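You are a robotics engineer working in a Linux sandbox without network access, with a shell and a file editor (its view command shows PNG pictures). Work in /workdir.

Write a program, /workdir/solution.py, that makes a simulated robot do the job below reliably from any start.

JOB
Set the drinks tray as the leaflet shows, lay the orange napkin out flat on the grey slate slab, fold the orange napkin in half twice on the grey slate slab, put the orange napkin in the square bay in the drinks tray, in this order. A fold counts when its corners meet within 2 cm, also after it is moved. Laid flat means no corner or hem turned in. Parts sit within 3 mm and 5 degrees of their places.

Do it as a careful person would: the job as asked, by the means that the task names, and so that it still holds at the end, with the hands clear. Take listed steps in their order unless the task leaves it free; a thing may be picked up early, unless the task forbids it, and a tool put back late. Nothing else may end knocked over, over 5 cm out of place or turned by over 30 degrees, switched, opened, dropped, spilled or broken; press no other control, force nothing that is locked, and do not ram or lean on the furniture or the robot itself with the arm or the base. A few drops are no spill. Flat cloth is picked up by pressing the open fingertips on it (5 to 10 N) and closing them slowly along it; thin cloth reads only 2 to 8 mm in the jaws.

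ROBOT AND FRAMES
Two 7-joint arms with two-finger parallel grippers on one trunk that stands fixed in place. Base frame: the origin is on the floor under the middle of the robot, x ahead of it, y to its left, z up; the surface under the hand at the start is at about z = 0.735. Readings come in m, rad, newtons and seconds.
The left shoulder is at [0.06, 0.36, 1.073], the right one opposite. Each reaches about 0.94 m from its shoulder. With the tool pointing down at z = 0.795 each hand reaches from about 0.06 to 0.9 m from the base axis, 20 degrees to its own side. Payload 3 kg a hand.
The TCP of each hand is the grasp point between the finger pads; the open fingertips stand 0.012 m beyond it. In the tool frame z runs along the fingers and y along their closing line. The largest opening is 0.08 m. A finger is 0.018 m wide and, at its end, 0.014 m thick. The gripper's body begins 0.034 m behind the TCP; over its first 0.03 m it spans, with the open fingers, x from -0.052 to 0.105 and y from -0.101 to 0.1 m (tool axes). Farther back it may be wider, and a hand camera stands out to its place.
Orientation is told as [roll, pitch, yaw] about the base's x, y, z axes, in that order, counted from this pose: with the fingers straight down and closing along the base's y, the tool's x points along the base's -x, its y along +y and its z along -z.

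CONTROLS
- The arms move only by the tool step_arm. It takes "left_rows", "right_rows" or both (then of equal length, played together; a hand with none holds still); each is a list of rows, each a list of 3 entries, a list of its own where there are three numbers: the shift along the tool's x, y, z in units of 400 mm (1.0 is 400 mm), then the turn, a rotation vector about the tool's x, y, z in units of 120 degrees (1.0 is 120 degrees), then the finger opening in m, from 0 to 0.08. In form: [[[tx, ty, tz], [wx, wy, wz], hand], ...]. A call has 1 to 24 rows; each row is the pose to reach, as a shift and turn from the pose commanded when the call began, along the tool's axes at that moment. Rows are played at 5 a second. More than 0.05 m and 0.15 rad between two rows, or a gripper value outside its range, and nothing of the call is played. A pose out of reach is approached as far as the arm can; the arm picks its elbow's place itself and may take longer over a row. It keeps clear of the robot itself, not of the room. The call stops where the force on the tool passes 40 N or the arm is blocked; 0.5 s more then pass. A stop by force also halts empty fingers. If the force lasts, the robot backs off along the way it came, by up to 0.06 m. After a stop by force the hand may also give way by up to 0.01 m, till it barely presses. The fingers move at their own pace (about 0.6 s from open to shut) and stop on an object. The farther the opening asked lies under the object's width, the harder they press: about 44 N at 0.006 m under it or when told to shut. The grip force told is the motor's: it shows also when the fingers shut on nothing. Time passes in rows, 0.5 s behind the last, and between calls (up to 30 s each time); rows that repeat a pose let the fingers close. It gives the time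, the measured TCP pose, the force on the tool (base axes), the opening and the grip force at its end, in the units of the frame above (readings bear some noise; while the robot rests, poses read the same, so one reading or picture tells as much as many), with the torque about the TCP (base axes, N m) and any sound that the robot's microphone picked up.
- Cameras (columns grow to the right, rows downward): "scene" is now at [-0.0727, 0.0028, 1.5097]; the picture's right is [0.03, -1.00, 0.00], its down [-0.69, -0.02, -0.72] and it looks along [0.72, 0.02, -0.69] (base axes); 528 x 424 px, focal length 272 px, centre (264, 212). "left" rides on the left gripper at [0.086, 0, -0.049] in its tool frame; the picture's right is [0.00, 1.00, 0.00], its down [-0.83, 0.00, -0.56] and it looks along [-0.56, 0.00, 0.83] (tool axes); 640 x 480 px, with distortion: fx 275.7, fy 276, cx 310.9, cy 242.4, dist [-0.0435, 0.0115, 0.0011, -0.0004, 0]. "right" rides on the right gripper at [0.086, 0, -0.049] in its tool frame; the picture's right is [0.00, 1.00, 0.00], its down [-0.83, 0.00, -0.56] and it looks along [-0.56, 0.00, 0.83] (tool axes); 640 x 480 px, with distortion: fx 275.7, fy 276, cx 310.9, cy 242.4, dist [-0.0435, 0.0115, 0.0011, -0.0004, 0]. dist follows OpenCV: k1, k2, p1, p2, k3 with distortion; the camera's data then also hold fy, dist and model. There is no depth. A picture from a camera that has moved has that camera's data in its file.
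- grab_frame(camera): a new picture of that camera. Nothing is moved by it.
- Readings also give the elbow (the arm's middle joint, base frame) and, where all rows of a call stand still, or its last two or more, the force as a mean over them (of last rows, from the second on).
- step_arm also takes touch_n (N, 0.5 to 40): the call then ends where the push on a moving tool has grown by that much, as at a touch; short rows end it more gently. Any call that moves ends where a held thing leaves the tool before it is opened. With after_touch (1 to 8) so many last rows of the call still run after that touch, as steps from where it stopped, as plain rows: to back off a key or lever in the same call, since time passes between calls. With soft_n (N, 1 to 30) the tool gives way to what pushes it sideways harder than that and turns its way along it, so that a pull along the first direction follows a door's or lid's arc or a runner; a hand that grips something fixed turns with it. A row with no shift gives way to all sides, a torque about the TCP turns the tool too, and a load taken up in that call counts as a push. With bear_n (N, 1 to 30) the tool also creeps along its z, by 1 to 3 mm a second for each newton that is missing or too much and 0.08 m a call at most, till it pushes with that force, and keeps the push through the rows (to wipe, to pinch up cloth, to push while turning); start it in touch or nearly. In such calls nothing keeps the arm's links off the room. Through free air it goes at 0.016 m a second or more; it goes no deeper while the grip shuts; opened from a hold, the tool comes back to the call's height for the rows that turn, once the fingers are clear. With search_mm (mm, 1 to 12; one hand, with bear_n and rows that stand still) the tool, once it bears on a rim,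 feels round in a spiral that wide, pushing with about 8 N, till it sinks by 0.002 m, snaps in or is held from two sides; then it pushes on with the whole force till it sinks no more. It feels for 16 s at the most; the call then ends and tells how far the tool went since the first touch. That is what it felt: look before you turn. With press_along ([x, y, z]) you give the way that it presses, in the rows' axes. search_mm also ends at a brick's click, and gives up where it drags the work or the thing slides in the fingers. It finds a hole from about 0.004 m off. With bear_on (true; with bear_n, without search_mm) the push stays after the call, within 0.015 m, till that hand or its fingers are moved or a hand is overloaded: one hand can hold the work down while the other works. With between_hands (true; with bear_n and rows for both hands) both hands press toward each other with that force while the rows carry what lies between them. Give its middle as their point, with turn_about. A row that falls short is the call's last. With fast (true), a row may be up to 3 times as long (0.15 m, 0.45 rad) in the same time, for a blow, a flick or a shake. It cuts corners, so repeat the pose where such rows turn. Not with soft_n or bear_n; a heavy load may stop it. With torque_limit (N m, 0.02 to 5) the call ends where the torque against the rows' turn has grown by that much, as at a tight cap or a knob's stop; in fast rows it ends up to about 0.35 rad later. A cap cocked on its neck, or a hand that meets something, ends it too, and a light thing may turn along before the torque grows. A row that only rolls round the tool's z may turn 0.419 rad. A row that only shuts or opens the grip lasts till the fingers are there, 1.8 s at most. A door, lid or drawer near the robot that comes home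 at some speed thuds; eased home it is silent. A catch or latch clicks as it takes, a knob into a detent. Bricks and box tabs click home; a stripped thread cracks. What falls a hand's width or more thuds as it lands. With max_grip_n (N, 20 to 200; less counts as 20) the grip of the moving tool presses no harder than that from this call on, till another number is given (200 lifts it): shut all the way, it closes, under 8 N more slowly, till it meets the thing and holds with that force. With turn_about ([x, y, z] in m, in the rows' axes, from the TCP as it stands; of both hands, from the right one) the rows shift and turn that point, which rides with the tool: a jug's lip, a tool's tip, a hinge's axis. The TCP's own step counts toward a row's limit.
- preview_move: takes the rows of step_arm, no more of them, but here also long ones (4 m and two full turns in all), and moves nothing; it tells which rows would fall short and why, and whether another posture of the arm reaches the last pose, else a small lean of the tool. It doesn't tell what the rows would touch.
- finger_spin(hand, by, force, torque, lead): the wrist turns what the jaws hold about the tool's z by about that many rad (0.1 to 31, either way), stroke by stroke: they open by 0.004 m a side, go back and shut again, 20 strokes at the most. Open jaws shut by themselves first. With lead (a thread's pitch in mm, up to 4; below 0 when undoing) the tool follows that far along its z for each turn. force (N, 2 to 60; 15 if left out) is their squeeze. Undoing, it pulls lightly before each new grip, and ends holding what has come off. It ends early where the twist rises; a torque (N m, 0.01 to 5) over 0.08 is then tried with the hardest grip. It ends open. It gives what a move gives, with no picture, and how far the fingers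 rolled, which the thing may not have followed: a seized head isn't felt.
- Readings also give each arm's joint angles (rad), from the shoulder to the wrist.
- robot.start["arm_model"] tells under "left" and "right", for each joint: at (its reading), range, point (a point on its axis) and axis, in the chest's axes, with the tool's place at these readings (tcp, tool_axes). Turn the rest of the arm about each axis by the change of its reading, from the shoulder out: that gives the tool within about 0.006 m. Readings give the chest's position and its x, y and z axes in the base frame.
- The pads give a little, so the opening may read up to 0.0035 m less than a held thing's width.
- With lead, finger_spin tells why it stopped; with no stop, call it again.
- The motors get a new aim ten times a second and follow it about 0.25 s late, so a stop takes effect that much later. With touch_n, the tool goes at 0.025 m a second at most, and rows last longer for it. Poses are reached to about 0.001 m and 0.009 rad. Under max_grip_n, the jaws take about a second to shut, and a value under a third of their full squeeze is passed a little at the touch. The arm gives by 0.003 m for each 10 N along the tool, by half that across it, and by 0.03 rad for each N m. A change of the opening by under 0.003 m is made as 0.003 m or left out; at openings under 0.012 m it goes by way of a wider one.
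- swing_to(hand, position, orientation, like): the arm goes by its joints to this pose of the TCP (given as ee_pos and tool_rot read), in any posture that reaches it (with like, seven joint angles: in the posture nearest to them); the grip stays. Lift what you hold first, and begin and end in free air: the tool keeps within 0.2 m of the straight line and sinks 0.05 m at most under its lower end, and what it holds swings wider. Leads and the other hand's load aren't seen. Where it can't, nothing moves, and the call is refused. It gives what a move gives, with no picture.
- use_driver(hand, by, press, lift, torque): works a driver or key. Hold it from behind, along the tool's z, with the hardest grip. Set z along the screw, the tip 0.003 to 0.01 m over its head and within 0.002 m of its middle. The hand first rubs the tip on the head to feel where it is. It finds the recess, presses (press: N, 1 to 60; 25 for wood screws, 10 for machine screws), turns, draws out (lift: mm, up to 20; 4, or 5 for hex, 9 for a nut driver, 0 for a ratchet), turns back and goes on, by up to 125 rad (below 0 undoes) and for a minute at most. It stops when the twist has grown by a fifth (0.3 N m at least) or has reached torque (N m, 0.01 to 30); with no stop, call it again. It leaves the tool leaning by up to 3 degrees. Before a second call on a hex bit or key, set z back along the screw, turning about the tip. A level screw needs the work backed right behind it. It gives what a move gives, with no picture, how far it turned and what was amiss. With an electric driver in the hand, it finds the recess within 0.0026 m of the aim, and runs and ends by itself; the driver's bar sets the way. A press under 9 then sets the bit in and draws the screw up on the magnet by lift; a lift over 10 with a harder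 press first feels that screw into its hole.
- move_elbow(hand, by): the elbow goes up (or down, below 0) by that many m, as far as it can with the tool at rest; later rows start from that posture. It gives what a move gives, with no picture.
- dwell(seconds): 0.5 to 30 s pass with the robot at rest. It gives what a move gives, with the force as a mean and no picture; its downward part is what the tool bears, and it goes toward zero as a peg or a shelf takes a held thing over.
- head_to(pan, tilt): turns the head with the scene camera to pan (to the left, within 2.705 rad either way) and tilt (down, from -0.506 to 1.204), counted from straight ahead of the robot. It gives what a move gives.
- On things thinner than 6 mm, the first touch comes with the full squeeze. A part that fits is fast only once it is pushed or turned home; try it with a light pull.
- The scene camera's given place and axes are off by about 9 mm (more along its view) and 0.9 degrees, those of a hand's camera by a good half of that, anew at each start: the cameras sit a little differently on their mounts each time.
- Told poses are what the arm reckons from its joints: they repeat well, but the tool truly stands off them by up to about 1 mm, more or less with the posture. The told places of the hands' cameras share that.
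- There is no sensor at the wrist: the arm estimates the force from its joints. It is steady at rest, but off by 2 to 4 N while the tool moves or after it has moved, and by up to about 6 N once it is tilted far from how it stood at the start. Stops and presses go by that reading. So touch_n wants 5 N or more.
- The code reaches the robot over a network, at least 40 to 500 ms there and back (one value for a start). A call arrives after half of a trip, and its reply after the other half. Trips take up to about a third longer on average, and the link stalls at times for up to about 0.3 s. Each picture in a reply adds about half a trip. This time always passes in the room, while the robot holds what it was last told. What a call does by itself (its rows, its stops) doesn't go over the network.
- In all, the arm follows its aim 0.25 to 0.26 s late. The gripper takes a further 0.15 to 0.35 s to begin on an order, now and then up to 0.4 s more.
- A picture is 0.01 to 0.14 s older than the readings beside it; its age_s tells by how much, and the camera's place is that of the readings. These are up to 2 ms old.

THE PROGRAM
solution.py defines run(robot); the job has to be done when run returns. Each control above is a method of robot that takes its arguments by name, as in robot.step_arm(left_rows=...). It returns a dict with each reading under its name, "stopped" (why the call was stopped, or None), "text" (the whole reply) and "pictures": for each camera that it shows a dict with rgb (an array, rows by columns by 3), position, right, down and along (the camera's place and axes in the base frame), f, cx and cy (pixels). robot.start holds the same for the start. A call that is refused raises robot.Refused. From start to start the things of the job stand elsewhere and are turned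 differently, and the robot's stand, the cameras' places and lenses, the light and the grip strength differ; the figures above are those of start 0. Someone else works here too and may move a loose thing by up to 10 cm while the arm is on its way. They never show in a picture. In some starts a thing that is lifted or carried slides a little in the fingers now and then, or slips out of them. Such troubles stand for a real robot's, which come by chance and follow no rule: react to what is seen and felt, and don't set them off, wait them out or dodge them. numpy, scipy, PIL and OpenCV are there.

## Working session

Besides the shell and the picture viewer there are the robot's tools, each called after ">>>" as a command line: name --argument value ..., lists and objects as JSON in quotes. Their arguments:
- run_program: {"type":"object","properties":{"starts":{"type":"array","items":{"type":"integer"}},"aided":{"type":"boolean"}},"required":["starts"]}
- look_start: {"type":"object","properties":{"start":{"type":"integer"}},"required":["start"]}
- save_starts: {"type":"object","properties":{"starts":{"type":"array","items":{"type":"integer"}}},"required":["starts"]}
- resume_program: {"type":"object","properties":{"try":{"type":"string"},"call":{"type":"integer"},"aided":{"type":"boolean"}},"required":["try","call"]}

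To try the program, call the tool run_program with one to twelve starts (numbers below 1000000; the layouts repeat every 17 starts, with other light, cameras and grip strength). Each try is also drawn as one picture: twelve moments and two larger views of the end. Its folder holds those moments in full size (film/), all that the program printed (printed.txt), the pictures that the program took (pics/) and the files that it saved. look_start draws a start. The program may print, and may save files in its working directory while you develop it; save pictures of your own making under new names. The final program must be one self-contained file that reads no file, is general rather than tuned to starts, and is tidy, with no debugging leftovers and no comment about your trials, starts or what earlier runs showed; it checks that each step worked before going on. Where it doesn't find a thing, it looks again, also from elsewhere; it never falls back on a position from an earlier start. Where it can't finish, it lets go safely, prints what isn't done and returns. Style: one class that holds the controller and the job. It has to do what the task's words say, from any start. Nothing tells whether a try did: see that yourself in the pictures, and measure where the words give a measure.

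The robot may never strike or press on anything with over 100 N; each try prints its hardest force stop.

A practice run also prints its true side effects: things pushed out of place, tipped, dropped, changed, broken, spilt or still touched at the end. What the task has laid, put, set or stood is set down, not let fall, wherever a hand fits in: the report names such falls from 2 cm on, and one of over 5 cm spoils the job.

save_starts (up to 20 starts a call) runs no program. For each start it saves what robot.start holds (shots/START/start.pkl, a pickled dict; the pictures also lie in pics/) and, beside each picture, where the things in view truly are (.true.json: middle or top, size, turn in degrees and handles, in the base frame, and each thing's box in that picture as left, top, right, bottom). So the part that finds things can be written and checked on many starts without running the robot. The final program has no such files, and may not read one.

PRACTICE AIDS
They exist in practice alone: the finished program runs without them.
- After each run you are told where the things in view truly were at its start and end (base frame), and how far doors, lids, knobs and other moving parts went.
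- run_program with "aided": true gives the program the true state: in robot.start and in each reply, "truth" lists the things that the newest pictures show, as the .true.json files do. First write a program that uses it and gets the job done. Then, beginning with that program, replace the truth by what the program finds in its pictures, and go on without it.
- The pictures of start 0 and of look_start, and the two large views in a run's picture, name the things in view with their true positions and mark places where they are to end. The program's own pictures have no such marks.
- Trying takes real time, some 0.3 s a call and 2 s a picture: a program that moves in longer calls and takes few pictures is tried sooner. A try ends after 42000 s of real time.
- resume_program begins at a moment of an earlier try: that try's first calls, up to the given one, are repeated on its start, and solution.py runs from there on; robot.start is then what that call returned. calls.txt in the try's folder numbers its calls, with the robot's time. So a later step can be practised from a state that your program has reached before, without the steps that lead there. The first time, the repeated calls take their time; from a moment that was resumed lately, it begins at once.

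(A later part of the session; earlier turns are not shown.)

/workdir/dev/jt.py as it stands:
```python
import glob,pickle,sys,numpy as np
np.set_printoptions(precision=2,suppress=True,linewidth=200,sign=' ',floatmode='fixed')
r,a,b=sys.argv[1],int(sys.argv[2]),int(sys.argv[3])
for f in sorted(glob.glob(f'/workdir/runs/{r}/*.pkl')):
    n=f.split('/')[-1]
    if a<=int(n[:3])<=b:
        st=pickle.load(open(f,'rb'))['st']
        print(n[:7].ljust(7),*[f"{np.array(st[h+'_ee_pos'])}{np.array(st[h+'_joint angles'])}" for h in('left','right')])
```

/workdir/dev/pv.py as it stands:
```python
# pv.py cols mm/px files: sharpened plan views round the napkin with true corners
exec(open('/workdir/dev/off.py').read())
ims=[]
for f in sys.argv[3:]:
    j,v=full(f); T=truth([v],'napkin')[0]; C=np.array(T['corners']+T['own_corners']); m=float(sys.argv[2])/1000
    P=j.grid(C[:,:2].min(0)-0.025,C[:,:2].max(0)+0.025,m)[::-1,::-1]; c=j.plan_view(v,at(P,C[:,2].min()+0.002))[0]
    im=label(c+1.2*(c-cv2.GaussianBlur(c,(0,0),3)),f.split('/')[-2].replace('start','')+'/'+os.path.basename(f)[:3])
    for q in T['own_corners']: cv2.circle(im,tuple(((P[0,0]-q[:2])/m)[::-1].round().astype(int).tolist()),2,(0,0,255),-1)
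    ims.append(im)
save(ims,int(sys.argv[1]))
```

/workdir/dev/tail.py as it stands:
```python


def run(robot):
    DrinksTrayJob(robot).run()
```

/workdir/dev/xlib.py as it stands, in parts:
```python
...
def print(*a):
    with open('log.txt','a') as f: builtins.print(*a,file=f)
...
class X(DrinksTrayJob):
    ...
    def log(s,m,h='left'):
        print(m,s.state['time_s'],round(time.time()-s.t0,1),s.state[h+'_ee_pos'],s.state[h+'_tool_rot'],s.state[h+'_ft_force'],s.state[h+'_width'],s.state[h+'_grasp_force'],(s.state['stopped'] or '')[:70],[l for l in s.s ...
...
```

View /workdir/v/a.png

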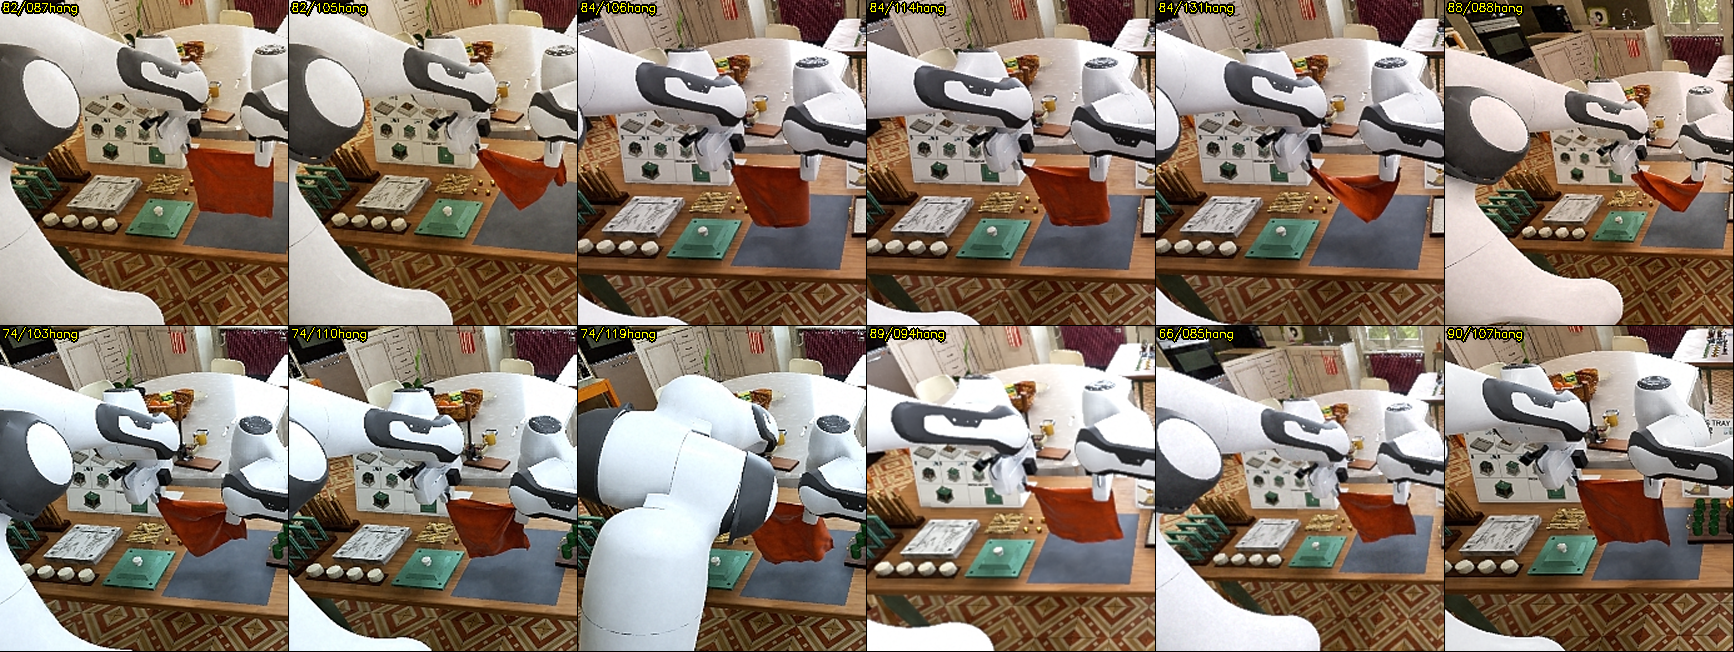

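```bash
cd /workdir; python3 dev/pv.py 5 0.9 runs/038_start82/089top.pkl runs/038_start83/101top.pkl runs/038_start89/096top.pkl runs/038_start84/{108,116}top.pkl runs/038_start86/{116,122}top.pkl runs/038_start91/{113,118,123}top.pkl; grep -h -E "^SHOT (89|101|96) top" runs/038_start{82,83,89}/log.txt | cut -c1-160;  grep -h -E "^(SHOT 1(18|20|22|23) |REL shut left)" runs/038_start91/log.txt | cut -c1-140; grep -B6 "MISHAP the left hand did not" runs/038_start86/log.txt | grep -E "^ *!" | cut -c1-400
```

```text
SHOT 89 top 585.2 open 0.98 top 0.745 [[831, 167, 1], [569, 158, 1], [570, 421, 1], [830, 428, 4]] sides [261. 262. 263. 260.]
SHOT 101 top 646.1 open 0.96 top 0.755 [[826, 167, 1], [574, 174, 20], [573, 423, 9], [831, 426, 1]] sides [259. 253. 249. 258.]
SHOT 96 top 734.0 open 0.98 top 0.746 [[570, 422, 1], [830, 425, 9], [829, 161, 2], [579, 172, 9]] sides [250. 260. 264. 250.]
SHOT 101 top 812.9 open 0.98 top 0.747 [[568, 426, 1], [830, 428, 8], [830, 163, 3], [575, 173, 11]] sides [253. 262. 265. 255.]
REL shut left 1.9 [[8, 0, 24]]
SHOT 118 top 946.3 open 0.5 top 0.752 [[485, 354, -3], [749, 365, 17], [752, 368, 5], [489, 360, -4]] sides [  7. 265.  13. 263.]
REL shut left 2.6 [[-14, 1, 28], [-3, 0, 25]]
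SHOT 120 mid 978.0 open 0.28 top 0.861 [[552, 338, 126], [658, 379, 17], [670, 377, 5], [551, 348, 123]] sides [ 10. 157.  17. 170.]
SHOT 122 study 983.1 open 0.24 top 0.775 [[650, 359, 40], [668, 394, 4], [683, 376, 3], [649, 369, 37]] sides [10. 53. 23. 49.]
SHOT 123 top 1030.7 open 0.26 top 0.757 [[690, 374, 5], [670, 389, 12], [684, 375, 2], [687, 376, 7]] sides [ 4. 26. 22.  6.]
```

View /workdir/v/a.png

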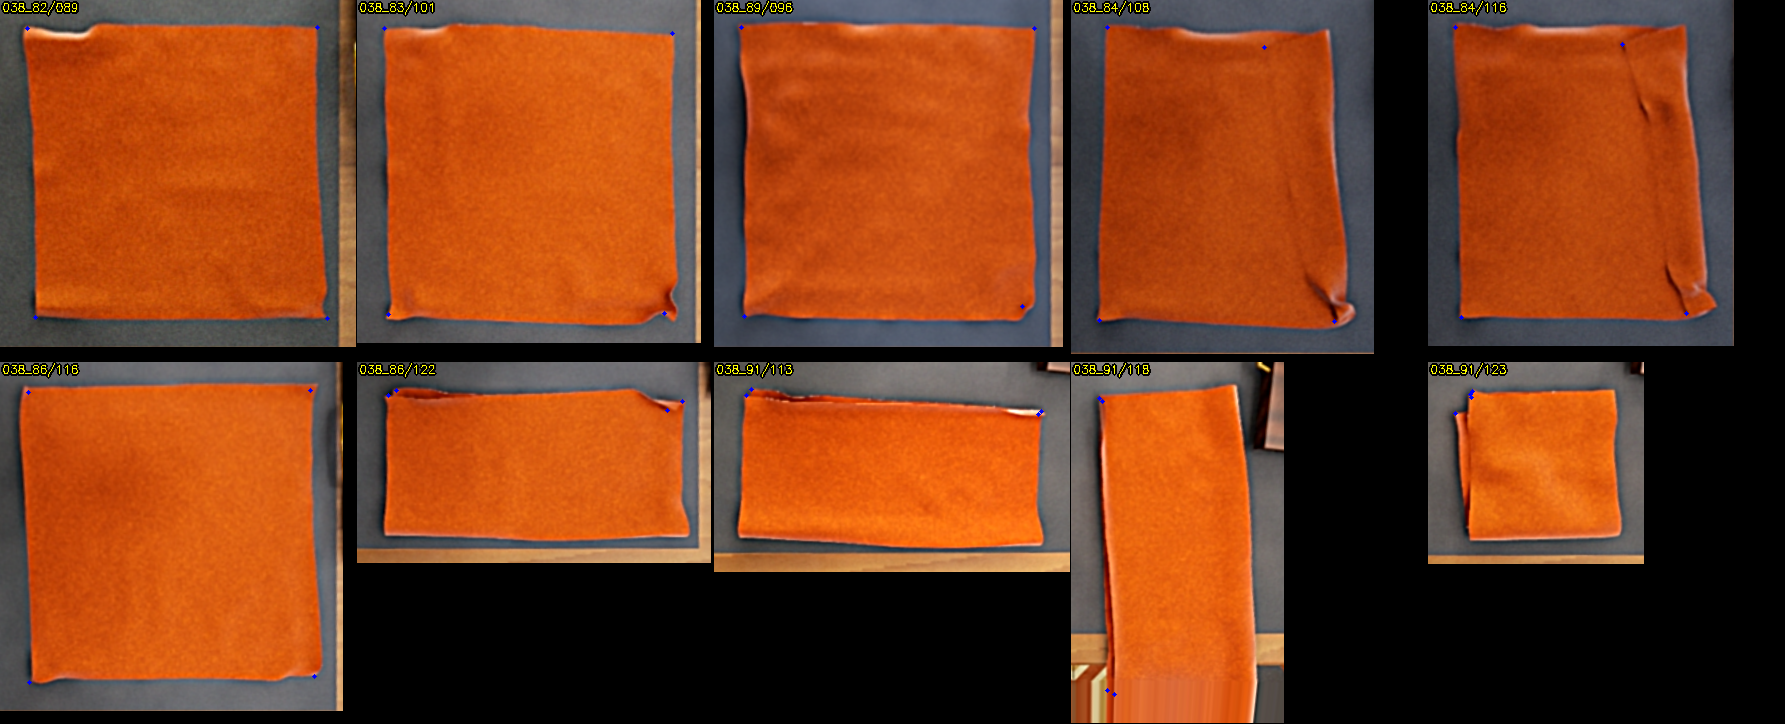

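```bash
cd /workdir; cat > dev/t_off.py <<'E'
# layer offsets after fold 1 (top-bottom; left,right) and fold 2 (layers 2,3,4 - layer 1)
import glob,re,json,sys,numpy as np
R1=[];R2=[]
for f in sorted(sum((glob.glob(f'/workdir/runs/{r}*/log.txt') for r in sys.argv[1:]),[])):
    prev=None; down=False; o=''
    for l in open(f):
        down|=l.startswith('REL down')
        if not l.startswith('C '): continue
        C=np.array(json.loads(l[l.index('[['):l.index(']]')+2])); op=float(l.split('open')[1].split()[0])
        if down and op>0.4:
            k=np.argsort(prev[:,0]); nr,nl=sorted(k[:2],key=lambda i:prev[i,1]); fr,fl=sorted(k[2:],key=lambda i:prev[i,1])
            r=np.r_[C[nl]-C[fl],C[nr]-C[fr]]; R1.append(r); o=f'{f.split("/")[-2]} L{r[:3]} R{r[3:]}'
        elif down and o:
            r=np.r_[C[nr]-C[fr],C[nl]-C[fr],C[fl]-C[fr]]; R2.append(r); print(re.sub(' +',' ',f'{o} | 2{r[:3]} 3{r[3:6]} 4{r[6:]}'),l.split()[-1][:-1]); o=''
        down=False; prev=C
np.set_printoptions(precision=0,suppress=True)
print(np.mean(R1,0),np.std(R1,0)); print(np.mean(R2,0),np.std(R2,0))
E
python3 dev/t_off.py 038; grep -n -A8 "^SHOT 99 " runs/038_start86/log.txt | cut -c1-150 | grep -v SHOT; python3 dev/jt.py 038_start86 99 101 | cut -c1-200; grep -n "reach\|meet" runs/038_start86/log.txt | cut -c1-60,130-400 | tail -3
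```

```text
038_start83 L[-2 -3 5] R[-2 4 8] | 2[ 3 -3 8] 3[ 8 -11 7] 4[ 6 -9 8] 15
038_start85 L[-9 -7 0] R[-2 -4 0] | 2[ 2 -1 0] 3[ 6 -13 5] 4[ 4 -6 6] 15
038_start86 L[-5 7 1] R[-8 14 12] | 2[-11 -6 11] 3[ 11 -16 -2] 4[ 2 -8 1] 27
038_start87 L[-5 2 0] R[2 7 8] | 2[-2 4 5] 3[ 5 -4 5] 4[ 2 -2 8] 11
038_start89 L[-3 -1 6] R[-7 8 1] | 2[-11 -7 0] 3[ 6 -16 7] 4[ 1 -14 6] 20
038_start90 L[-3 -1 1] R[-1 -3 2] | 2[3 0 1] 3[ 7 -3 5] 4[ 3 -3 13] 14
038_start91 L[-6 5 2] R[-3 3 12] | 2[-14 14 10] 3[ 6 -1 3] 4[3 1 5] 26
038_start92 L[-7 0 7] R[ 3 -3 1] | 2[3 4 1] 3[ 10 -11 1] 4[ 6 -8 3] 17
[-4.  0.  3. -3.  3.  6.] [3. 4. 3. 3. 6. 4.]
[-3.  1.  4.  7. -9.  4.  3. -6.  6.] [7. 6. 4. 2. 6. 3. 2. 4. 3.]
233-REL shut left 2.4 [[23, 5, 22], [23, -1, 22]]
234-REL shut right 2.4 []
237-REL apex left 2.4 [[22, 8, 21], [23, 0, 22]]
238-REL apex right 2.4 []
239-MISHAP the left hand did not get to its place ['f', 'fold', 'go', 'check_arrival'] 749.0
240-SWING right True [ 0.38 -0.56  1.03] True [-0.59 -0.48  0.03  2.66  0.02  0.96 -0.8 ] [0. 1. 0.] None
099stud [ 0.50  0.27  0.75][-1.36  1.29  1.05  2.55 -2.63  0.82  0.06] [ 0.50  0.18  0.75][ 0.22  1.09  0.78  1.74 -2.05  0.76  0.63]
100mid. [ 0.55  0.26  0.85][-1.23  1.13  1.35  2.30 -1.28  1.03 -0.63] [ 0.55  0.18  0.85][-0.03  1.23  1.13  1.52 -1.10  0.95 -0.28]
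101mid. [ 0.55  0.26  0.85][-1.23  1.13  1.35  2.30 -1.28  1.03 -0.63] [ 0.55  0.18  0.85][-0.03  1.23  1.13  1.52 -1.10  0.95 -0.28]
248:MISHAP no corner of the napkin came within the right han
255:MISHAP no corner of the napkin came within the right han
262:MISHAP no corner of the napkin came within the right han
```

```bash
cd /workdir && wc -l dev/p*.py && cat dev/build.sh
```

```text
   169 dev/p0_head.py
    79 dev/p1_motion.py
    95 dev/p2_camera.py
   104 dev/p3_trayvision.py
   245 dev/p4_partvision.py
   142 dev/p5_plan.py
   379 dev/p6_tray.py
   101 dev/p7_clothvision.py
   329 dev/p8_cloth.py
   218 dev/p9_fold.py
    10 dev/pv.py
  1871 total
#!/bin/bash
cd /workdir
if [ -z "$1" ]; then cat dev/p[0-9]*.py dev/tail.py | sed '/^ *self\.\(rel\|note\)(/d; s/except Mishap as mishap/except Mishap/; s/self\.ROUNDS/40/' > solution.py; else cat dev/p[0-9]*.py dev/xlib.py $(for f in "$@"; do echo dev/$f; done) > solution.py; fi
python3 dev/lint.py
```

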